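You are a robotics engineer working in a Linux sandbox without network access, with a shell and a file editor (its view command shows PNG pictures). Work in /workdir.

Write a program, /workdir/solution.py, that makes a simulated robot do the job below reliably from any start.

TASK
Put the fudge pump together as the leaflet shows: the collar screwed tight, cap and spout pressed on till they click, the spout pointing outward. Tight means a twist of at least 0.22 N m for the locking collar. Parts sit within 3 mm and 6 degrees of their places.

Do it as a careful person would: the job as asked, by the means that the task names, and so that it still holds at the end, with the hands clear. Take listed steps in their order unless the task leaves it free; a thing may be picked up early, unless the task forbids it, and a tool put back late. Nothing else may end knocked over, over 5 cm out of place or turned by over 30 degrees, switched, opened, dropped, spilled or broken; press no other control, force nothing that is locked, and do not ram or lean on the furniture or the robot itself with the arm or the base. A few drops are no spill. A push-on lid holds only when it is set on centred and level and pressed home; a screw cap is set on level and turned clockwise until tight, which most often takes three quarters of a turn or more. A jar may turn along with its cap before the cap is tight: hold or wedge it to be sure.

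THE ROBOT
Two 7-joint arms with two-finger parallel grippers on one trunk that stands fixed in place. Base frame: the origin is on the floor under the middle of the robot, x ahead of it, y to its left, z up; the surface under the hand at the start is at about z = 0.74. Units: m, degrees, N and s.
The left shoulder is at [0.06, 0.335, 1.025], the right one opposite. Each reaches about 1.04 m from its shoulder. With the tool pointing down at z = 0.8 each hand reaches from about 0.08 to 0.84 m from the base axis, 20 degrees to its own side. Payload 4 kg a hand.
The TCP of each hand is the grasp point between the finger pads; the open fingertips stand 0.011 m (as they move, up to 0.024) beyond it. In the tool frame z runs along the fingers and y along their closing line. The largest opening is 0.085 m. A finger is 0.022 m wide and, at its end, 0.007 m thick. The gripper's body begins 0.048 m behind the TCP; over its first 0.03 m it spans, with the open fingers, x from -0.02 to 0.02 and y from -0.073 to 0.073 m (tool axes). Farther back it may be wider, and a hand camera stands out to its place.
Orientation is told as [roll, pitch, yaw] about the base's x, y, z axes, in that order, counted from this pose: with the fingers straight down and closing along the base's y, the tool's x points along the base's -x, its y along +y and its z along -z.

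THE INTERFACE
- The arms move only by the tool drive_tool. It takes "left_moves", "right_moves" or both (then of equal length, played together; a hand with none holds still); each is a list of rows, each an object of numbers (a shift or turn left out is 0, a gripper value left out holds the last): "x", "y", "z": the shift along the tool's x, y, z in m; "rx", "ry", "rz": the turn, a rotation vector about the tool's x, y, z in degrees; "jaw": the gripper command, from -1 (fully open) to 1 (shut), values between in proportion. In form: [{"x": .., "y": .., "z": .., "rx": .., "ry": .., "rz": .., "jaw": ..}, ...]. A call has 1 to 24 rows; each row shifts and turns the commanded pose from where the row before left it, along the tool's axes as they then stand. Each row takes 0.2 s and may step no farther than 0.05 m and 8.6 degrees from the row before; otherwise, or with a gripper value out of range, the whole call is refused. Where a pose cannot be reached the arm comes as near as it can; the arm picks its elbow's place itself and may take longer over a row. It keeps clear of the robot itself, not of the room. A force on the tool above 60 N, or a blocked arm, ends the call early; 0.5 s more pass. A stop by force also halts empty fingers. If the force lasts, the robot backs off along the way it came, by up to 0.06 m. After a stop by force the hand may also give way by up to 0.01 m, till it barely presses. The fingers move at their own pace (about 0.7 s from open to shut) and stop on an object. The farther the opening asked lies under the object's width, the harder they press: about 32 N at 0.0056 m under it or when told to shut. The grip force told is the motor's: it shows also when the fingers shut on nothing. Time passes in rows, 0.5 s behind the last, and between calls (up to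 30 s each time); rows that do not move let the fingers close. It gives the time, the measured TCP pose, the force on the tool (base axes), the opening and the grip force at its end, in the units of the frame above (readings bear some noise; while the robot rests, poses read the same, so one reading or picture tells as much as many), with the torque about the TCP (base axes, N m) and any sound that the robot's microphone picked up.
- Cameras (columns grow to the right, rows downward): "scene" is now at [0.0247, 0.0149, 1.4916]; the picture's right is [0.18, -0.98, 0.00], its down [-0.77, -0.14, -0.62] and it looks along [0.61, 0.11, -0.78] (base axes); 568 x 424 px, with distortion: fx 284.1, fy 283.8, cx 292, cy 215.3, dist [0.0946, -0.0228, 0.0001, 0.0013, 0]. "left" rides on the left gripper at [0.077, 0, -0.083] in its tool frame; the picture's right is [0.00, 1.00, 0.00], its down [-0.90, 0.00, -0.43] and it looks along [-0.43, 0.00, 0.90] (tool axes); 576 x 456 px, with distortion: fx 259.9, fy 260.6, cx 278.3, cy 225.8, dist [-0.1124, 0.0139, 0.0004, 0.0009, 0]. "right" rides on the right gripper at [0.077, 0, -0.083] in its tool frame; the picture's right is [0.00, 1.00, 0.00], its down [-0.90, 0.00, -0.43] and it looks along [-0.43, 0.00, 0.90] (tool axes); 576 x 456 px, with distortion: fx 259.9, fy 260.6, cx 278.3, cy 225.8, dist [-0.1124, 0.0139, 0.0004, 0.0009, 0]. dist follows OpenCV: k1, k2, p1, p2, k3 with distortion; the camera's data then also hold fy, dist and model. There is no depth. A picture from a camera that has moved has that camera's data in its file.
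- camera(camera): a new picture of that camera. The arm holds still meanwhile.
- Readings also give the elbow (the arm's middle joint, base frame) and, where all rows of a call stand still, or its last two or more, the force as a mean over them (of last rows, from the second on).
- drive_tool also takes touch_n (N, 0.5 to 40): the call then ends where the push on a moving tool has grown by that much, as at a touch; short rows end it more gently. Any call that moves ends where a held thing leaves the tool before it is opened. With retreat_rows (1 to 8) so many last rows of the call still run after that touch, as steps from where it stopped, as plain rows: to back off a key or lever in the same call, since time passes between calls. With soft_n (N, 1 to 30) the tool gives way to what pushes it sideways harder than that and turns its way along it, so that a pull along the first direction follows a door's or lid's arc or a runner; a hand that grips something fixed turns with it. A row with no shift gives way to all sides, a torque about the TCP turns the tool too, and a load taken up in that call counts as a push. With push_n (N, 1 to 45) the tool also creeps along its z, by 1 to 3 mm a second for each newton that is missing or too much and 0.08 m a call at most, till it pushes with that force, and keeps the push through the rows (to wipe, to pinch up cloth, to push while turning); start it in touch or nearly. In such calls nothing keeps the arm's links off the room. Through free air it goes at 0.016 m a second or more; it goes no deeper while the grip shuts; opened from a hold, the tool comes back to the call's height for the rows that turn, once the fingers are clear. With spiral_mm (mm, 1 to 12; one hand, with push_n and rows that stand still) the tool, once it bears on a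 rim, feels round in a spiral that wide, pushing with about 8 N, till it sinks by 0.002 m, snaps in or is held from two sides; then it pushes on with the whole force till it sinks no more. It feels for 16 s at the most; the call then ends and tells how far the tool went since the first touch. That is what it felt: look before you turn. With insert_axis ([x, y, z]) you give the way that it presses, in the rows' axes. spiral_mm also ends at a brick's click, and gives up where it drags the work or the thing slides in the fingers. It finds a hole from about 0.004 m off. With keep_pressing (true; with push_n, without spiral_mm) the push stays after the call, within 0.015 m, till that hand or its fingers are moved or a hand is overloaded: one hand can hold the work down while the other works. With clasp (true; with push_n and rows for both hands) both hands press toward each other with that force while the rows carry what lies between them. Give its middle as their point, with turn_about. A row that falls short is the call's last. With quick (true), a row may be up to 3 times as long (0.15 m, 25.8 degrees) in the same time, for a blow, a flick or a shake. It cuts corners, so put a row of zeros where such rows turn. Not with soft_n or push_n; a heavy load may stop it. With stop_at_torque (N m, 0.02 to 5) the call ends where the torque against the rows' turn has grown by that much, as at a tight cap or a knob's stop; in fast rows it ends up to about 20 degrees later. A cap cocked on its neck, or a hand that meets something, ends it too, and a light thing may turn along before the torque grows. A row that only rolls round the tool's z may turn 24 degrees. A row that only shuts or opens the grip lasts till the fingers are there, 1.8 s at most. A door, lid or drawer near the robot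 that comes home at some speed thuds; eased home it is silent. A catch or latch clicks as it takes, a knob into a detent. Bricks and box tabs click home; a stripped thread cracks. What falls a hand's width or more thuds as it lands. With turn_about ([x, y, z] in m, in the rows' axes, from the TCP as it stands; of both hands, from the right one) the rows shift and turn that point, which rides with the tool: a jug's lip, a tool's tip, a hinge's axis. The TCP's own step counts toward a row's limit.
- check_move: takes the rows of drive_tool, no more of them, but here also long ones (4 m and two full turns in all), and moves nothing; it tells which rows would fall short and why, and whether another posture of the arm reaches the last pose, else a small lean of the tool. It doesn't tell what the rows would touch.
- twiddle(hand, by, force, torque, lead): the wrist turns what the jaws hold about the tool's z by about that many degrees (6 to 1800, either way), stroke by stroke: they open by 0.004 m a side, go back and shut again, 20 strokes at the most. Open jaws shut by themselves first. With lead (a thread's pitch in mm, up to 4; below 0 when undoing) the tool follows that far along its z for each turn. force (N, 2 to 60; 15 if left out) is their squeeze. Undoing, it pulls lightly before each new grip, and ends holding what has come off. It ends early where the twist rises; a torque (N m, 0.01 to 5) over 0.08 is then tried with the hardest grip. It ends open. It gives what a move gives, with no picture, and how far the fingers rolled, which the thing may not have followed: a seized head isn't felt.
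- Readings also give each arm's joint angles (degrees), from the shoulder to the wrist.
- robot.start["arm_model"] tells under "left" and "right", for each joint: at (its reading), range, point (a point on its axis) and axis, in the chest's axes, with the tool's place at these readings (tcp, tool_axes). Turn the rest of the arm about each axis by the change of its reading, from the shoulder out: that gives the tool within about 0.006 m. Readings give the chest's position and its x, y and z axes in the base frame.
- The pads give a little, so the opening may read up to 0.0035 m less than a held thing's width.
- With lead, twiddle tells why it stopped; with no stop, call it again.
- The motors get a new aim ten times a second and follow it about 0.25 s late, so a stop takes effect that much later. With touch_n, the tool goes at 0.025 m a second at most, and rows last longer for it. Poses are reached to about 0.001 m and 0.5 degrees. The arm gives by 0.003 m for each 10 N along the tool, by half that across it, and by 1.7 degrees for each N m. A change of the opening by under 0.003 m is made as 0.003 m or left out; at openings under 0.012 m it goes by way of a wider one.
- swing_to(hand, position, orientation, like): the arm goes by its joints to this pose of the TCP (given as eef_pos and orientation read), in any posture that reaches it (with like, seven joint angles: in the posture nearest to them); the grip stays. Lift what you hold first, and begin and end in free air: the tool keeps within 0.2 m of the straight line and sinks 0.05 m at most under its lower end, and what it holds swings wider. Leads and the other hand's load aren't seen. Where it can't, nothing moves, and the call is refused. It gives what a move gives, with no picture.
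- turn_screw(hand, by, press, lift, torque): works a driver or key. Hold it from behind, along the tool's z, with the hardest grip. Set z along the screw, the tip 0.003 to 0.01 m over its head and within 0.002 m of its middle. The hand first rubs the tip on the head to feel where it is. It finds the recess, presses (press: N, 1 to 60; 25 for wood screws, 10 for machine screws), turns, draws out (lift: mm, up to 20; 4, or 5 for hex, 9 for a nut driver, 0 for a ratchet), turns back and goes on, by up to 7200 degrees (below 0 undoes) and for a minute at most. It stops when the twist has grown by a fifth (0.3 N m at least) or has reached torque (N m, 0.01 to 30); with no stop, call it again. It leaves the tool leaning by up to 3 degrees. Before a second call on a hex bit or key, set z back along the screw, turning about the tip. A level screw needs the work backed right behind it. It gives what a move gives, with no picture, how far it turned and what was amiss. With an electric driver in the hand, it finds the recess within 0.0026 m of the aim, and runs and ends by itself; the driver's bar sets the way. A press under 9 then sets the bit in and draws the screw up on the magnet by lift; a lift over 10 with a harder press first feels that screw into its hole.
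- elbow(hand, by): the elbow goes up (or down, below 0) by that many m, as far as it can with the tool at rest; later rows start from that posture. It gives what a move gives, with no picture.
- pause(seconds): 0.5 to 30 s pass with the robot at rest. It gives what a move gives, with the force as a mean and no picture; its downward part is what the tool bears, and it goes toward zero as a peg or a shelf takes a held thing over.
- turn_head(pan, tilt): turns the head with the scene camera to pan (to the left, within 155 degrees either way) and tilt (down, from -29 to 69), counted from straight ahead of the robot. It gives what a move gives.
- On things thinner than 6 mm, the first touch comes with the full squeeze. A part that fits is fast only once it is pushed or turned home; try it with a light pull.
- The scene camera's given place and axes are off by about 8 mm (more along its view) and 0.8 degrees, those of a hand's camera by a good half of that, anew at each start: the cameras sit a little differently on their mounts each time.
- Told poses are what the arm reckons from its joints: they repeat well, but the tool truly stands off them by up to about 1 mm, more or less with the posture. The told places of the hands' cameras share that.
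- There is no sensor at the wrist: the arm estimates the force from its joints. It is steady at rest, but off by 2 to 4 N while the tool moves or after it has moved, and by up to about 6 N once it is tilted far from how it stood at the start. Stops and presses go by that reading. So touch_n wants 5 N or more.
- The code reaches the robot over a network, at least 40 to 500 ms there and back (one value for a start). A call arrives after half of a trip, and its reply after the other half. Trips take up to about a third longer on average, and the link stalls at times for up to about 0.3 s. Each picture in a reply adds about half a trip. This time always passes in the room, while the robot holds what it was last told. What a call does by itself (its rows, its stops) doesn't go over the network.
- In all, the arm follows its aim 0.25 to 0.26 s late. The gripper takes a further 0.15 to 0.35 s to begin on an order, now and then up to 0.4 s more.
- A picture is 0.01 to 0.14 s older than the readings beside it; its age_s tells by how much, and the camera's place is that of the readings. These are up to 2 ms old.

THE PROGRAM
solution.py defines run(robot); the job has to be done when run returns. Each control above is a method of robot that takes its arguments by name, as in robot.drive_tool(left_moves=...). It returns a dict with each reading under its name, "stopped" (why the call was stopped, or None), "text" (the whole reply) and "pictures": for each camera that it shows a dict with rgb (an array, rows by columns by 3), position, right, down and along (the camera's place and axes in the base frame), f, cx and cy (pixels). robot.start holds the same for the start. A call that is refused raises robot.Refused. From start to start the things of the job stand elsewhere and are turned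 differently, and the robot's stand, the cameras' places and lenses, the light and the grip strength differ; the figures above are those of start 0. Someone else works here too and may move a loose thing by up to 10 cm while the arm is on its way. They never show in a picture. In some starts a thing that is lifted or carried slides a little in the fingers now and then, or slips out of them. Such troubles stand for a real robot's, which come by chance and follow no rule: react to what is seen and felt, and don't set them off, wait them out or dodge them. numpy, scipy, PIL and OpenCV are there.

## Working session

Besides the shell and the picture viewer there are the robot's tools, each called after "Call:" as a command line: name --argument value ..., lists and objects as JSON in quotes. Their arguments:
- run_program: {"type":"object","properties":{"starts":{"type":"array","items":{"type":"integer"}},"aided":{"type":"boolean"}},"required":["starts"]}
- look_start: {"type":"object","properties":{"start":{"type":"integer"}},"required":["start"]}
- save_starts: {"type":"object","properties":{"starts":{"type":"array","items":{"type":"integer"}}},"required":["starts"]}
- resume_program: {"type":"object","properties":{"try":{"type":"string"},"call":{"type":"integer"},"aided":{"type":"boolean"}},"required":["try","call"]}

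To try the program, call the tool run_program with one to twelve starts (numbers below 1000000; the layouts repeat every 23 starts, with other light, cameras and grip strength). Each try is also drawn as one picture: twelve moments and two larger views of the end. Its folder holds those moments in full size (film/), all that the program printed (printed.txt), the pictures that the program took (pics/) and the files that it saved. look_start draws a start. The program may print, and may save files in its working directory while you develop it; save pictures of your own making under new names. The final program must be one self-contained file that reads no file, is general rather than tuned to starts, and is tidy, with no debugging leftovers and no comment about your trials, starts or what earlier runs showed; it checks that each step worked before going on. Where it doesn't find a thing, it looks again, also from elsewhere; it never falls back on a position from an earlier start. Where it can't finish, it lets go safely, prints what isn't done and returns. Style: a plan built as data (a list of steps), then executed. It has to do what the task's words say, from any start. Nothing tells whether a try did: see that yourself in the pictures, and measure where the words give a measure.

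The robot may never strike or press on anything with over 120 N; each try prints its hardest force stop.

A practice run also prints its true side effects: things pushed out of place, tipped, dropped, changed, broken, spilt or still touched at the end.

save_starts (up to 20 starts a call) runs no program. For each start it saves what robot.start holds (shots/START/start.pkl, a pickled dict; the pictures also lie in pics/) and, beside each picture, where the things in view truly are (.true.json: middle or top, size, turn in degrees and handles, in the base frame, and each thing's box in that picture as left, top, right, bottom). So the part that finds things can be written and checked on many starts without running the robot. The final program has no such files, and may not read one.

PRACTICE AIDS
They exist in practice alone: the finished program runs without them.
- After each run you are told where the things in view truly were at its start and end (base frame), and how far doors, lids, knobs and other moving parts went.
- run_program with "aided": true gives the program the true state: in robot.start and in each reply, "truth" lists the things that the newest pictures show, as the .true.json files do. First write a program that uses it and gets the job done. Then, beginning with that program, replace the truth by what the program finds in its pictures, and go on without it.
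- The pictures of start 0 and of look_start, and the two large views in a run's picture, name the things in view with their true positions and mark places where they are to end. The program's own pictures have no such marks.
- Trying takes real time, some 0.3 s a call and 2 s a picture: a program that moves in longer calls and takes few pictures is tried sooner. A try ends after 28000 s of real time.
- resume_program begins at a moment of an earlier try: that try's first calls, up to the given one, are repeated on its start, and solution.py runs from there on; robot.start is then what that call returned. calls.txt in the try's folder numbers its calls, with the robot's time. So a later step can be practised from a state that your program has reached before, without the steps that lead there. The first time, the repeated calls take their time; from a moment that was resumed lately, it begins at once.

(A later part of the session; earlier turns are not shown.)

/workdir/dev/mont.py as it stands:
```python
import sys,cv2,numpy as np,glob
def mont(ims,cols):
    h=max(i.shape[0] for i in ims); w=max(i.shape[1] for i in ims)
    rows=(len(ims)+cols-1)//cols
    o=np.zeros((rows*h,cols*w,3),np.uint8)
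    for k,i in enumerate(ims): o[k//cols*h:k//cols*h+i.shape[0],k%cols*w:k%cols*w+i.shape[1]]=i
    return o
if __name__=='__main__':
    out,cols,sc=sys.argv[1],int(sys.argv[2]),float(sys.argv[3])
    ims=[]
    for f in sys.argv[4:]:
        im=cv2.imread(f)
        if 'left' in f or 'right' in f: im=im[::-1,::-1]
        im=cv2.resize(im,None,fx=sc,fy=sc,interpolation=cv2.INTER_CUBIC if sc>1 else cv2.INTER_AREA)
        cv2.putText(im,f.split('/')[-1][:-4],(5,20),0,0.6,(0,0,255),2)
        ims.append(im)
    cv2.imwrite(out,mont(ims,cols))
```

```bash
cd /workdir; ls; ls src dev; cat src/00_geometry.py src/10_shapes.py
```

```text
dev
dump.py
pics
runs
shots
solution.py
src
start0
dev:
crop.py
e1.py
e10.py
e2.py
e3.py
e4.py
e5.py
e6.py
e7.py
e8.py
e9.py
grip.pkl
gripcal.py
kin.py
lib0.py
lib1.py
load.py
m1.py
m2.py
m3.py
meas.py
mont.py

src:
00_geometry.py
10_shapes.py
20_vision.py
from dataclasses import dataclass, field
from itertools import product

import cv2
import numpy as np
from scipy.spatial.transform import Rotation

X, Y, Z = np.eye(3)
MM = 0.001
TABLE = 0.740
BOARD = 8 * MM
OPEN = 85 * MM


# ---------------------------------------------------------------- geometry

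def turn(axis, angle):
    """Rotation matrices about unit axes, by angles in degrees."""
    vector = np.asarray(axis, float) * np.asarray(angle, float)[..., None]
    return Rotation.from_rotvec(vector.reshape(-1, 3), degrees=True).as_matrix().reshape(vector.shape + (3,))


def frame(rotation=np.eye(3), place=(0, 0, 0)):
    """4 x 4 poses from rotations and places."""
    rotation, place = np.asarray(rotation, float), np.asarray(place, float)
    pose = np.zeros(np.broadcast_shapes(rotation.shape[:-2], place.shape[:-1]) + (4, 4))
    pose[..., :3, :3], pose[..., :3, 3], pose[..., 3, 3] = rotation, place, 1
    return pose


def shift(by):
    return frame(place=by)


def spin(angle):
    return frame(turn(Z, angle))


def inverse(pose):
    return np.linalg.inv(pose)


def carry(pose, points):
    """Points (n x 3) taken along by one pose or by a stack of poses."""
    return points @ np.swapaxes(pose[..., :3, :3], -1, -2) + pose[..., None, :3, 3]


def unit(vectors):
    return vectors / (np.linalg.norm(vectors, axis=-1, keepdims=True) + 1e-12)


def tilt(pose):
    """Angle between a pose's z and the vertical."""
    return np.degrees(np.arccos(np.clip(pose[..., 2, 2], -1, 1)))


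def heading(vector):
    return np.degrees(np.arctan2(vector[..., 1], vector[..., 0]))


def wrapped(angle):
    return (angle + 180) % 360 - 180


def aligned(source, target):
    """The least rotation that takes one unit vector to another."""
    axis = np.cross(source, target)
    size = np.linalg.norm(axis)
    return turn(axis / size if size > 1e-9 else X, np.degrees(np.arctan2(size, source @ target)))


def levelled(pose):
    return frame(aligned(pose[:3, 2], Z) @ pose[:3, :3], pose[:3, 3])


def nudged(pose, step, pivot):
    """Poses shifted by step[:3] and turned by the rotation vector step[3:] about their own point pivot."""
    rotation = turn(step[..., 3:], np.degrees(1)) @ pose[..., :3, :3]
    return frame(rotation, pose[..., :3, 3] + step[..., :3] + (pose[..., :3, :3] - rotation) @ pivot)


def leaning(bearing, lean):
    """Tool axes with the camera's side toward bearing and the fingers swung that way from straight down."""
    return turn(Z, bearing) @ turn(Y, -np.asarray(lean, float)) @ np.diag([1.0, -1, -1])


def spread(count):
    """Directions spread evenly over the sphere, from the top down."""
    k = np.arange(count) + 0.5
    z = 1 - 2 * k / count
    return np.c_[np.sqrt(1 - z * z) * np.cos(2.39996 * k), np.sqrt(1 - z * z) * np.sin(2.39996 * k), z]


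# ---------------------------------------------------------------- what the things look like

class Shape:
    """Solids and visible edges of a rigid thing in its own frame. The builders take millimetres.

    An edge sample is a point, a tangent and a radius: with a radius, the edge is the outline of a round
    surface about that point and tangent, and so moves with the viewpoint.
    """
    SIGHTS = spread(400)

    def __init__(self, colour="plain", spacing=3.0):
        self.colour, self.spacing = colour, spacing
        self.edges = np.zeros((0, 7))
        self.solids = []
        self.sketches = {}

    def _samples(self, points, tangents, radius=0.0):
        tangents = np.broadcast_to(unit(np.asarray(tangents, float)), points.shape)
        for signed in {radius, -radius}:
            self.edges = np.r_[self.edges, np.c_[points * MM, tangents, np.full(len(points), signed * MM)]]
        return self

    def _solid(self, kind, centre, half, rotation=np.eye(3)):
        self.solids.append((kind, frame(rotation, np.multiply(centre, MM)), np.multiply(half, MM)))
        return self

    def line(self, a, b, radius=0.0):
        a, b = np.asarray(a, float), np.asarray(b, float)
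        count = max(1, round(np.linalg.norm(b - a) / self.spacing))
        return self._samples(a + np.outer((np.arange(count) + 0.5) / count, b - a), b - a, radius)

    def rim(self, z, radius, x=0, y=0, wire=0.0):
        spokes = turn(Z, np.linspace(0, 360, max(16, round(6.3 * radius / self.spacing)), endpoint=False)) @ X
        return self._samples(spokes * radius + (x, y, z), np.cross(Z, spokes), wire)

    def drum(self, low, high, radius, x=0, y=0, rims=(0, 1)):
        for end in rims:
            self.rim((low, high)[end], radius, x, y)
        return self.pipe([(x, y, low), (x, y, high)], radius)

    def pipe(self, path, radius):
        path = np.asarray(path, float)
        for a, b in zip(path, path[1:]):
            self._solid("drum", (a + b) / 2, (radius, radius, np.linalg.norm(b - a) / 2), aligned(Z, unit(b - a)))
            self.line(a, b, radius)
        return self

    def ball(self, radius):
        self._samples(np.tile(Z * radius, (20, 1)), spread(40)[:20], radius)
        return self._solid("ball", Z * radius, (radius,) * 3)

    def coil(self, height, radius, wire, turns):
        share = np.linspace(0, 1, round(turns * 24))
        spokes = turn(Z, 360 * turns * share) @ X
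        path = spokes * radius + np.outer(wire + share * (height - 2 * wire), Z)
        self._samples(path, np.gradient(path, axis=0), wire)
        self.rim(wire, radius, wire=wire).rim(height - wire, radius, wire=wire)
        return self._solid("cage", Z * height / 2, (radius + wire, radius + wire, height / 2))

    def block(self, x, y, z):
        corners = [(x[0], y[0], z[1]), (x[1], y[0], z[1]), (x[1], y[1], z[1]), (x[0], y[1], z[1])]
        for a, b in zip(corners, corners[1:] + corners[:1]):
            self.line(a, b)
        return self._solid("block", np.mean([x, y, z], 1), np.ptp([x, y, z], axis=1) / 2)

    def join(self, other, pose):
        moved = np.c_[carry(pose, other.edges[:, :3]), other.edges[:, 3:6] @ pose[:3, :3].T, other.edges[:, 6]]
        self.edges = np.r_[self.edges, moved]
        self.solids += [(kind, pose @ place, half) for kind, place, half in other.solids]
        return self

    def hulls(self):
        """Points on the surface of each solid."""
        circle = turn(Z, np.arange(0, 360, 22.5)) @ X
        forms = {"block": np.array(list(product((-1, 1), np.linspace(-1, 1, 5), (-1, 1)))), "ball": spread(40)}
        return [carry(place, forms.get(kind, np.r_[circle - Z, circle, circle + Z]) * half)
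                for kind, place, half in self.solids]

    def skin(self):
        return np.concatenate(self.hulls())

    def hides(self, points, eye):
        """Which points lie behind this shape's round solids for an eye."""
        hidden = np.zeros(len(points), bool)
        for kind, place, half in self.solids:
            if kind == "drum":
                start = (points - place[:3, 3]) @ place[:3, :3]
                way = (eye - points) @ place[:3, :3] + 1e-12
                radius, reach = half[0] - 0.4 * MM, half[2] - 0.2 * MM
                a, b = (way[:, :2] ** 2).sum(1), (start[:, :2] * way[:, :2]).sum(1)
                square = b * b - a * ((start[:, :2] ** 2).sum(1) - radius ** 2)
                root = np.sqrt(np.maximum(square, 0))
                ends = np.sort([(-reach - start[:, 2]) / way[:, 2], (reach - start[:, 2]) / way[:, 2]], axis=0)
                entry = np.maximum(np.maximum((-b - root) / a, ends[0]), 0)
                hidden |= (square > 0) & (entry < np.minimum((root - b) / a, ends[1]))
        return hidden

    def outline(self, eye):
        """Points and tangents of the edges that an eye sees."""
        points, tangents, radius = self.edges[:, :3], self.edges[:, 3:6], self.edges[:, 6:]
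        sight = eye - points
        across = sight - tangents * (sight * tangents).sum(1, keepdims=True)
        sine = np.minimum(np.abs(radius) / (np.linalg.norm(across, axis=1, keepdims=True) + 1e-9), 1)
        across = unit(across)
        points = points + np.abs(radius) * sine * across + radius * np.sqrt(1 - sine ** 2) * np.cross(tangents, across)
        seen = ~self.hides(points, eye) & (np.abs((unit(sight) * tangents).sum(1)) < 0.95)
        return points[seen], tangents[seen]

    def sketch(self, eyes, count):
        """For each eye, so many samples of the outline from the nearest stock viewpoint."""
        middle = self.edges[:, :3].mean(0)
        sights, which = np.unique(np.argmax((eyes - middle).astype("f") @ self.SIGHTS.T.astype("f"), 1),
                                  return_inverse=True)
        for sight in sights:
            if (sight, count) not in self.sketches:
                samples = np.hstack(self.outline(middle + 0.25 * self.SIGHTS[sight]))
                self.sketches[sight, count] = samples[np.linspace(0, len(samples) - 1, count).astype(int)].astype("f")
        return np.array([self.sketches[sight, count] for sight in sights])[which]

    def distance(self, points):
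        """Signed distance from points to the solids."""
        least = np.full(points.shape[:-1], np.inf)
        for kind, place, half in self.solids:
            local = np.abs((points - place[:3, 3]) @ place[:3, :3])
            if kind == "block":
                beyond = local - half
            elif kind == "ball":
                beyond = np.linalg.norm(local, axis=-1, keepdims=True) - half[0]
            else:
                beyond = np.stack([np.hypot(local[..., 0], local[..., 1]) - half[0], local[..., 2] - half[2]], -1)
            least = np.minimum(least, np.linalg.norm(np.maximum(beyond, 0), axis=-1) + np.minimum(beyond.max(-1), 0))
        return least


def leaflet_shape():
    """A tent card: x runs from the middle of its front foot to the back."""
    sheet = Shape(spacing=10).block((0, 292), (-210, 210), (-2, 0))
    for row in (8, 93, 178, 263):
        sheet.line((row, -202, 0), (row, 202, 0))
    for column, low in ((-202, 8), (-101, 93), (0, 93), (101, 8), (202, 8), (-67, 8)):
        sheet.line((low, column, 0), (93 if column == -67 else 263, column, 0))
    card = Shape().join(sheet, frame(turn(Y, -65)))
    return card._solid("block", (150, 0, 125), (2, 210, 132), turn(Y, -14))


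BODY = (Shape(spacing=4).drum(0, 8, 58).drum(8, 96, 21.7, -12, rims=()).drum(96, 100, 27.4, -12)
        .drum(100, 116, 22.2, -12, rims=(1,)).rim(116, 17.4, -12).drum(8, 114, 10.5, 34, rims=(1,)).rim(114, 7.5, 34))
LARGE_BALL, SMALL_BALL = Shape().ball(9), Shape().ball(7)
SPRING = Shape().coil(50, 15.6, 1.1, 6)
PLUNGER = Shape().drum(0, 18, 16.9).drum(18, 117, 6, rims=(1,))
COVER = Shape(spacing=5).drum(0, 3, 70, rims=(1,)).rim(3, 22.6, -6.5).rim(3, 11, 39.5).drum(3, 19, 7.3, -54.5)
COLLAR = Shape().drum(0, 19, 27).drum(19, 34, 19.3, rims=(1,)).rim(34, 6.4)
RING = Shape("yellow").drum(0, 14, 13).rim(14, 6.5).rim(0, 6.5)
CAP = Shape("dark").drum(0, 18, 11.3, rims=(0,)).drum(18, 29, 18.8)
SPOUT = (Shape().drum(0, 21.5, 14.5).rim(0, 11).rim(12, 14.5)
         .pipe([(0, 0, 21.5), (0, 0, 53), (3, 0, 60.5), (10, 0, 63.5), (46, 0, 63.5), (53, 0, 60.5), (56, 0, 53),
                (56, 0, 42)], 6.2))
SMALL_BOARD = (Shape("teal", 8).block((-110, 110), (-80, 80), (0, 8)).block((77, 81), (33, 49), (8, 64))
               .drum(8, 13, 19, -75, 36).drum(8, 14, 5, -9, 41).drum(8, 16, 10, 45, 41).drum(8, 14, 9, -75, -49)
               .drum(8, 14, 8, -25, -49).drum(8, 14, 5, 25, -49).drum(8, 14, 5, 75, -49))
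LARGE_BOARD = (Shape("teal", 8).block((-115, 115), (-85, 85), (0, 8)).block((-82, -2), (33, 39), (8, 16))
               .block((-82, -2), (-39, -33), (8, 16)).drum(8, 22, 22, 73, 45).drum(8, 18, 12, 73, -41))
LEAFLET = leaflet_shape()


def fingertip(opening):
    """How far the fingertips stand beyond the TCP."""
    return np.interp(opening, [0, 0.02, 0.04, 0.06, OPEN], [0.0241, 0.0242, 0.0225, 0.0189, 0.011])


def hand_pieces(opening):
    """Points on each convex piece of the gripper in the tool frame; the two pads come first."""
    y, tip = opening / 2 / MM, fingertip(opening) / MM
    bend = np.interp(opening, [0, OPEN], [0, 1])
    knee = np.array([54 + 9 * bend, -62 - 22 * bend])
    profiles = [(11, [(y, tip), (y + 7, tip), (y + 13, tip - 37), (y, tip - 37)]),
                (13.5, [(y + 1, tip - 37), (y + 15, tip - 33), (y + 32, tip - 49), (y + 24, tip - 59)]),
                (19.5, [(y + 1, tip - 41), (y + 14, tip - 41), (20, -79), (6, -73)]),
                (13.5, [(y + 19, tip - 48), (y + 32, tip - 49), knee + (8, 0), knee - (8, 4)]),
                (20, [(0, -48), (24, -48), (37, -78), (0, -78)])]
    pieces = []
    for half, corners in profiles:
        corners = np.array(corners, float)
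        ring = np.concatenate([np.linspace(a, b, int(np.linalg.norm(b - a) / 12) + 1, endpoint=False)
                               for a, b in zip(corners, np.roll(corners, -1, 0))])
        side = np.array([(x, *point) for x in (-half, 0, half) for point in ring]) * MM
        pieces += [side, side * (1, -1, 1)]
    return pieces
```

```bash
cd /workdir; cat src/20_vision.py; cat dev/load.py; cat dev/kin.py
```

```text
# ---------------------------------------------------------------- seeing

MOUNT = frame(np.array([[0, 1, 0], [-0.9032, 0, -0.4293], [-0.4293, 0, 0.9032]]).T, (0.077, 0, -0.083))
FINGER_EDGES = MM * np.array([
    [7.55, -42.6, 11, -4.62, -42.6, 11], [-11, -42.6, 5.07, -11, -42.6, -25.08],
    [11.58, -42.64, 10.46, 0.35, -42.47, 10.9], [17.32, -33.28, -62.64, 17.35, -38.42, -56.61],
    [12.36, -71.61, -53.29, 12.14, -73.03, -44.11], [10.51, -7.97, -48.69, 10.71, -2.62, -50.2],
    [7.08, -55.78, -22.16, 6.87, -55.89, -10.24], [7.54, -67.7, -34.19, 7.46, -62.29, -32.24],
    [-11.23, -61.23, -42.13, -11.84, -60.15, -53.25]]).reshape(-1, 2, 3)


def blurred(image, sigma):
    return cv2.GaussianBlur(image, (0, 0), sigma)


def grown(mask, by):
    return cv2.dilate(mask.astype(np.uint8), cv2.getStructuringElement(cv2.MORPH_ELLIPSE, (2 * by + 1,) * 2)) > 0


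def sampled(image, pixels):
    """Bilinear samples of an image at complex pixel places (a two-dimensional array)."""
    return cv2.remap(image, pixels.real.astype("f"), pixels.imag.astype("f"), cv2.INTER_LINEAR)


class Lens:
    """Projection from a camera's frame to pixels, as complex numbers: column + row * j."""

    def __init__(self, picture):
        self.focus = (picture["f"], picture.get("fy", picture["f"]))
        self.centre = complex(picture["cx"], picture["cy"])
        self.distortion = [float(k) for k in picture.get("dist", [0] * 5)]

    def pixels(self, points):
        k1, k2, p1, p2, k3 = self.distortion
        depth = np.maximum(points[..., 2], 0.005)
        x, y = np.clip(points[..., 0] / depth, -3, 3), np.clip(points[..., 1] / depth, -3, 3)
        r2 = x * x + y * y
        scale = 1 + r2 * (k1 + r2 * (k2 + r2 * k3)) + 2 * (p1 * y + p2 * x)
        return self.focus[0] * (x * scale + p2 * r2) + 1j * self.focus[1] * (y * scale + p1 * r2) + self.centre

    def edges(self, points, tangents):
        """Pixels of edge samples, and the edges' unit normals there."""
        pixels = self.pixels(points)
        along = self.pixels(points + 1e-4 * tangents) - pixels
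        return pixels, -1j * along / (np.abs(along) + 1e-12)

    def slopes(self, points, normals, pivot):
        """How far edge samples move along their normals as the thing shifts and turns about pivot."""
        pixels = self.pixels(points)
        slope = np.stack([((self.pixels(points + 1e-5 * axis) - pixels) / (normals + 1e-12)).real / 1e-5
                          for axis in (X, Y, Z)], 1)
        return slope, np.cross(points - pivot, slope)


def calibrated_mount(pictures):
    """The camera's pose in the tool frame, from the outline of the open fingers in its pictures."""
    lens = Lens(pictures[0])
    grey = np.median([picture["rgb"].mean(2) for picture in pictures], 0).astype("f")
    ends = np.r_[FINGER_EDGES, FINGER_EDGES[:, ::-1] * (1, -1, 1)]
    points = np.linspace(ends[:, 0], ends[:, 1], 10, axis=1).reshape(-1, 3)
    tangents = np.repeat(unit(ends[:, 1] - ends[:, 0]), 10, 0)
    offsets = np.array(list(product(range(-12, 13), range(-12, 13), range(-15, 16, 3)))) * MM
    pixels, normals = lens.edges(carry(inverse(MOUNT), points) + offsets[:, None], tangents @ MOUNT[:3, :3])
    soft = blurred(np.log(grey + 10), 2)
    contrast = np.tanh(sampled(soft, pixels + 4 * normals) - sampled(soft, pixels - 4 * normals)).mean(1)
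    seen, grey = shift(offsets[np.argmax(contrast)]) @ inverse(MOUNT), blurred(grey, 0.7)
    drift = np.zeros(6)
    for reach in (8, 6, 4, 3, 2.5, 2.5):
        local = carry(seen, points)
        pixels, normals = lens.edges(local, tangents @ seen[:3, :3].T)
        steps = np.arange(-reach, reach + 0.1, 0.25)
        rise = np.subtract(*[sampled(grey, pixels[:, None] + normals[:, None] * (steps + d)) for d in (0.75, -0.75)])
        peak, top = rise.argmax(1), rise.max(1)
        mass = np.maximum(rise - 0.6 * top[:, None], 0) * (np.abs(steps - steps[peak, None]) < 1.6)
        good = (top > 12) & (np.abs(steps[peak]) < reach) & (pixels.real > 3) & (pixels.imag < len(grey) - 4)
        step = robust_step(np.hstack(lens.slopes(local, normals, np.zeros(3))), mass @ steps / (mass.sum(1) + 1e-9),
                           good / 0.4 ** 2, reach / 8, np.repeat([0.006, 0.006], 3), drift)
        seen, drift = frame(turn(step[3:], np.degrees(1)), step[:3]) @ seen, drift + step
    return inverse(seen)


def robust_step(slopes, misses, weights, scale, sigmas, drift):
    """The pose change that best closes the misses, with outliers played down and a prior on the total drift."""
    step, prior = np.zeros(6), np.diag(1 / np.square(sigmas))
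    for slack in (4, 2, 1, 1, 1):
        weighted = slopes.T * (weights / (1 + ((misses - slopes @ step) / (scale * slack)) ** 2))
        step = np.linalg.solve(weighted @ slopes + prior, weighted @ misses - prior @ drift)
    return step


class View:
    """One picture of a hand camera, with its place and its edge maps."""

    def __init__(self, picture, tool, mount, opening):
        self.lens, self.tool, self.pose = Lens(picture), tool, tool @ mount
        image = blurred(picture["rgb"].astype("f"), 0.7)
        self.dx, self.dy = (cv2.Sobel(image, -1, *order, scale=1 / 8) for order in ((1, 0), (0, 1)))
        xx, yy, xy = (blurred((a * b).mean(2), 0.7) for a, b in ((self.dx,) * 2, (self.dy,) * 2, (self.dx, self.dy)))
        self.faint = max(3.0, 2.5 * float(np.sqrt(np.median(xx + yy))))
        self.grain = np.dstack([xx - yy, 2 * xy, xx + yy]) / (xx + yy + self.faint ** 2)[..., None]
        red, green, blue = np.moveaxis(image, 2, 0)
        teal = (red < 0.65 * green) & (blue > 0.7 * green)
        yellow = (blue < 0.5 * green) & (red > 0.9 * green) & (red > 70)
        self.colours = {"teal": grown(teal, 2), "yellow": grown(yellow, 2), "plain": grown(~teal & ~yellow, 2),
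                        "dark": grown(cv2.erode(np.uint8(image.max(2) < 95), np.ones((5, 5))), 5)}
        self.hand = self.covered([carry(tool, piece) for piece in hand_pieces(opening)], 4)
        self.hand[[0, 1, -2, -1]] = self.hand[:, [0, 1, -2, -1]] = True
        self.free = ~self.hand

    def covered(self, hulls, margin):
        mask = np.zeros(self.dx.shape[:2], np.uint8)
        for hull in hulls:
            local = carry(inverse(self.pose), hull)
            pixels = self.lens.pixels(local[local[:, 2] > 0.005])
            if len(pixels) > 2:
                cv2.fillConvexPoly(mask, cv2.convexHull(np.int32(np.round(np.c_[pixels.real, pixels.imag]))), 1)
        return grown(mask, margin)

    def exclude(self, things):
        """From now on, pay no heed to what these things cover."""
        hulls = [carry(thing.pose, hull) for thing in things for hull in thing.shape.hulls()]
        self.free = ~self.hand & ~self.covered(hulls, 2)
        return self

    def at(self, image, pixels):
        rows, columns = image.shape[:2]
        return image[np.clip(pixels.imag + 0.5, 0, rows - 1).astype(int),
                     np.clip(pixels.real + 0.5, 0, columns - 1).astype(int)]

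    def evidence(self, colour, blur):
        """Per pixel: edge direction (two channels), edge strength, and whether the pixel counts."""
        grain = self.grain * (self.colours[colour] & self.free)[..., None]
        return np.dstack([blurred(grain, blur) if blur else grain, self.free.astype("f")])

    def probe(self, shape, pose, reach):
        """Slopes, misses and weights of a shape's edges against the nearest edges in the picture."""
        relative = inverse(self.pose) @ pose
        points, tangents = shape.outline(inverse(relative)[:3, 3])
        points = carry(relative, points)
        pixels, normals = self.lens.edges(points, tangents @ relative[:3, :3].T)
        free = self.at(self.free, pixels)
        if not free.any():
            return np.zeros((0, 3)), np.zeros((0, 3)), np.zeros(0), np.zeros(0)
        points, pixels, normals = points[free], pixels[free], normals[free]
        steps = np.arange(-reach - 0.5, reach + 0.6, 0.5)
        line = pixels[:, None] + normals[:, None] * steps
        slant = (sampled(self.dx, line) + 1j * sampled(self.dy, line)) * np.conj(normals)[:, None, None]
        across, along = np.sqrt((slant.real ** 2).mean(2)), np.sqrt((slant.imag ** 2).mean(2))
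        before, here, after = across[:, :-2], across[:, 1:-1], across[:, 2:]
        usable = self.at(self.free & self.colours[shape.colour], line[:, 1:-1])
        peaks = (here > before) & (here >= after) & (here > 1.5 * along[:, 1:-1]) & usable
        best = np.argmax(peaks * np.sqrt(here) * np.exp(-(steps[1:-1] / reach) ** 2), 1)
        before, here, after, found = (a[np.arange(len(best)), best] for a in (before, here, after, peaks))
        misses = steps[1:-1][best] + 0.25 * np.clip((after - before) / (2 * here - before - after + 1e-6), -1, 1)
        slopes = self.lens.slopes(points, normals, np.zeros(3))[0] @ self.pose[:3, :3].T
        return slopes, carry(self.pose, points), misses, found * here ** 2 / (here ** 2 + self.faint ** 2)


def likeness(shape, poses, views, blur, count=48):
    """How well a shape's outline matches the pictures, for many poses at once: 0 by chance, 1 at best."""
    total, seen = np.zeros(len(poses)), np.zeros(len(poses))
    middles = carry(poses, shape.edges[:, :3].mean(0, keepdims=True))[:, 0]
    for view in views:
        evidence = view.evidence(shape.colour, blur)
        centre = view.lens.pixels(carry(inverse(view.pose), middles))
        inside = np.flatnonzero((np.abs(centre.real - view.lens.centre.real) < 380)
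                                & (np.abs(centre.imag - view.lens.centre.imag) < 320))
        for chunk in np.array_split(inside, len(inside) // 2000 + 1) if len(inside) else ():
            relative = (inverse(view.pose) @ poses[chunk]).astype("f")
            samples = shape.sketch(-(relative[:, None, :3, 3] @ relative[:, :3, :3])[:, 0], count)
            points = carry(relative, samples[..., :3])
            tangents = samples[..., 3:] @ np.swapaxes(relative[:, :3, :3], 1, 2)
            u, v = (tangents[..., k] * points[..., 2] - points[..., k] * tangents[..., 2] for k in (0, 1))
            found = sampled(evidence, view.lens.pixels(points))
            total[chunk] += ((found[..., 0] * (v * v - u * u) - found[..., 1] * 2 * u * v)
                             / (u * u + v * v + 1e-12)).mean(1)
            seen[chunk] += found[..., 3].mean(1)
    return total / (seen + 0.15 * len(views) ** 0.5)


def refined(shape, pose, views, sigmas, reaches=(4, 3, 2, 2, 1.5), pivot=None):
    """The pose that lays a shape's edges on those in the pictures; sigmas (mm, degrees) say how far it may go."""
    pivot = shape.edges[:, :3].mean(0) if pivot is None else pivot
    sigmas, drift = np.r_[np.multiply(sigmas[:3], MM), np.radians(sigmas[3:])], np.zeros(6)
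    for reach in reaches:
        slopes, points, misses, weights = map(np.concatenate, zip(*[view.probe(shape, pose, reach) for view in views]))
        slopes = np.c_[slopes, np.cross(points - carry(pose, pivot[None]), slopes)]
        step = robust_step(slopes, misses, weights / 2, reach / 3, sigmas, drift)
        pose, drift = nudged(pose, step, pivot), drift + step
    return pose


def agreement(shape, pose, views):
    """The share of a shape's visible edges that have a like edge close by in the pictures."""
    misses, weights = map(np.concatenate, list(zip(*[view.probe(shape, pose, 2) for view in views]))[2:])
    return float((weights * np.exp(-(misses / 1.2) ** 2)).sum() / (len(weights) + 0.15 * len(shape.edges)))


import glob,pickle,time,sys
for f in sorted(glob.glob('/workdir/src/*.py')): exec(compile(open(f).read(),f,'exec'))
np.set_printoptions(precision=2,suppress=True,linewidth=200)
sys.path.insert(0,'/workdir/dev')
from mont import mont
def rpy2R(o): return Rotation.from_euler('xyz',o,degrees=True).as_matrix()@np.diag([-1.,1,-1])
def logviews(run,start,mode='eef'):
    L=[e for e in pickle.load(open(f'/workdir/runs/{run}/log.pkl','rb')) if e[1]!='scene']
    M={}
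    for h in('left','right'):
        ps=[e[2] for e in L if e[1]==h and e[4][h+'_gripper_width']>.0845]
        if len(ps)<3: ps=[pickle.load(open(f'/workdir/shots/{start}/start.pkl','rb'))['pictures'][h]]
        M[h]=calibrated_mount(ps[:8])
    out=[]
    for n,c,p,t,r in L:
        T=frame(rpy2R(r[c+'_orientation']),r[c+'_eef_pos']) if mode=='eef' else frame(np.c_[p['right'],p['down'],p['along']],p['position'])@inverse(MOUNT)
        v=View(p,T,M[c],r[c+'_gripper_width']); v.rgb=p['rgb']; v.truth=t or []; v.side=c; v.w=r[c+'_gripper_width']; out.append(v)
    return out,M
def draw(v,items,X0=None,half=.05,size=420,mask=False):
    im=np.ascontiguousarray(v.rgb[...,::-1]).copy()
    if mask: im[~v.free]=im[~v.free]*.7+np.array([60,0,60])
    if X0 is None: c=v.rgb.shape[1]/2+.5j*v.rgb.shape[0]; s=size/v.rgb.shape[1]; wh=(size,int(v.rgb.shape[0]*s))
    else:
        l=carry(inverse(v.pose),np.array([X0])); c=v.lens.pixels(l)[0]; s=size/2/(half/l[0,2]*260); wh=(size,size)
    o=wh[0]/2+.5j*wh[1]
    im=cv2.warpAffine(im,np.array([[-s,0,o.real+s*c.real],[0,-s,o.imag+s*c.imag]]),wh,flags=cv2.INTER_CUBIC)
    for sh,pose in items:
        rel=inverse(v.pose)@pose; P,_=sh.outline(inverse(rel)[:3,3]); q=v.lens.pixels(carry(rel,P)); q=q[v.at(~v.hand,q)]
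        for u in o-s*(q-c): cv2.circle(im,(int(u.real*8),int(u.imag*8)),9,(0,0,255),-1,cv2.LINE_AA,3)
    return im
def turn(axis, angle):
    """Rotation matrices about unit axes by angles in degrees."""
    vector = np.asarray(axis, float) * np.asarray(angle, float)[..., None]
    return Rot.from_rotvec(vector.reshape(-1, 3), degrees=True).as_matrix().reshape(vector.shape + (3,))


def frame(rotation=np.eye(3), place=(0, 0, 0)):
    """4 x 4 poses from rotations and places."""
    rotation, place = np.asarray(rotation, float), np.asarray(place, float)
    pose = np.zeros(np.broadcast_shapes(rotation.shape[:-2], place.shape[:-1]) + (4, 4))
    pose[..., :3, :3], pose[..., :3, 3], pose[..., 3, 3] = rotation, place, 1
    return pose


class Kinematics:
    def __init__(self, start, side):
        model = start["arm_model"][side]
        chest = np.array(start["chest position"])
        self.at = np.array(model["at"])
        self.low, self.high = np.array(model["range"]).T + np.array([[1], [-1]]) * [10, 6, 10, 7, 10, 3, 14]
        self.points = np.array(model["point"]) + chest
        self.axes = np.array(model["axis"]) / np.linalg.norm(model["axis"], axis=1, keepdims=True)
        self.tool = frame(np.array(model["tool_axes"]).T, model["tcp"] + chest)

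    def forward(self, joints):
        joints = np.atleast_2d(joints)
        rotation, shift = np.tile(np.eye(3), (len(joints), 1, 1)), np.zeros((len(joints), 3))
        points, axes = [], []
        for point, axis, angle in zip(self.points, self.axes, (joints - self.at).T):
            points.append(rotation @ point + shift)
            axes.append(rotation @ axis)
            rotation = rotation @ turn(axis, angle)
            shift = points[-1] - rotation @ point
        return frame(rotation, shift) @ self.tool, np.stack(points, 1), np.stack(axes, 1)

    def inverse(self, poses, seeds, rounds=40):
        joints = np.clip(np.array(np.broadcast_to(seeds, (len(poses), 7)), float), self.low, self.high)
        for k in range(rounds + 1):
            now, points, axes = self.forward(joints)
            spin = Rot.from_matrix(poses[:, :3, :3] @ now[:, :3, :3].transpose(0, 2, 1)).as_rotvec()
            error = np.c_[poses[:, :3, 3] - now[:, :3, 3], 0.25 * spin]
            if k == rounds:
                return joints, np.linalg.norm(error, axis=1) < 0.001
            jac = np.concatenate([np.cross(axes, now[:, None, :3, 3] - points), 0.25 * axes], 2)
            pull = np.zeros_like(joints)
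            pull[:, 2] = -np.radians(joints[:, 2]) * (0.3 if k < rounds - 10 else 0)
            push = (jac @ error[..., None])[..., 0] + 1e-3 * pull
            free = ~((joints <= self.low) & (push < 0) | (joints >= self.high) & (push > 0))
            jac = jac * free[..., None]
            step = np.linalg.solve(jac @ jac.transpose(0, 2, 1) + 1e-3 * np.eye(7), (push * free)[..., None])[..., 0]
            step *= 0.5 / np.maximum(np.abs(step).max(1, keepdims=True), 0.5)
            joints = np.clip(joints + np.degrees(step), self.low, self.high)

    def postures(self, poses):
        """Elbow-up joint angles for poses, two ways each."""
        to = poses[:, :2, 3] - self.points[1, :2]
        bearing = np.degrees(np.arctan2(to[:, 1], to[:, 0])) * self.axes[0, 2]
        out = []
        for roll in (90, -90):
            seeds = np.tile([0., 45, 0, 65, 0, 65, roll], (len(poses), 1)); seeds[:, 0] = bearing
            out.append(self.inverse(poses, seeds))
        return np.stack([o[0] for o in out], 1), np.stack([o[1] for o in out], 1)


def down(yaw=0,pitch=0,roll=0): return rpy2R([roll,pitch,yaw])
class Bot2(Bot):
    def __init__(s,robot):
        super().__init__(robot); s.k={h:Kinematics(robot.start,h) for h in('left','right')} if 'arm_model' in robot.start else KIN
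    def swing(s,h,p,R,pick=None):
        J,ok=s.k[h].postures(frame(R,p)[None]); J=J[0][ok[0]]
        if not len(J): print('NOIK',h,p,R2rpy(R)); return
        q=np.array(s.last[h+'_joint angles']); j=J[np.argmin(np.abs(J[:,2])*3+np.abs(J-q).sum(1)*.2)]
        t=s.last['time']
        s.last=s.r.swing_to(hand=h,position=[float(x) for x in p],orientation=[float(x) for x in R2rpy(R)],like=[float(x) for x in j])
        print('swing',h,np.round(p,4),'err',np.round((s.pose(h)[0]-p)*1000,1),'want',np.round(j),'got',s.last[h+'_joint angles'],'dt',round(s.last['time']-t,1),s.last['stopped'])
    def st(s,h,tag=''):
        r=s.last; ex={k:v for k,v in r.items() if not k.startswith(('left','right','chest','head','truth','pictures','text','time','arm_')) and v}
        print(tag,'t',r['time'],r[h+'_eef_pos'],r[h+'_orientation'],'F',r[h+'_contact_force'],'M',r[h+'_moment'],'w',r[h+'_gripper_width'],r[h+'_finger_force'],ex or '')
    def jaw(s,h,w):
        return s.drive(h,[dict(jaw=float(np.clip(1-2*w/0.085,-1,1)))])
```

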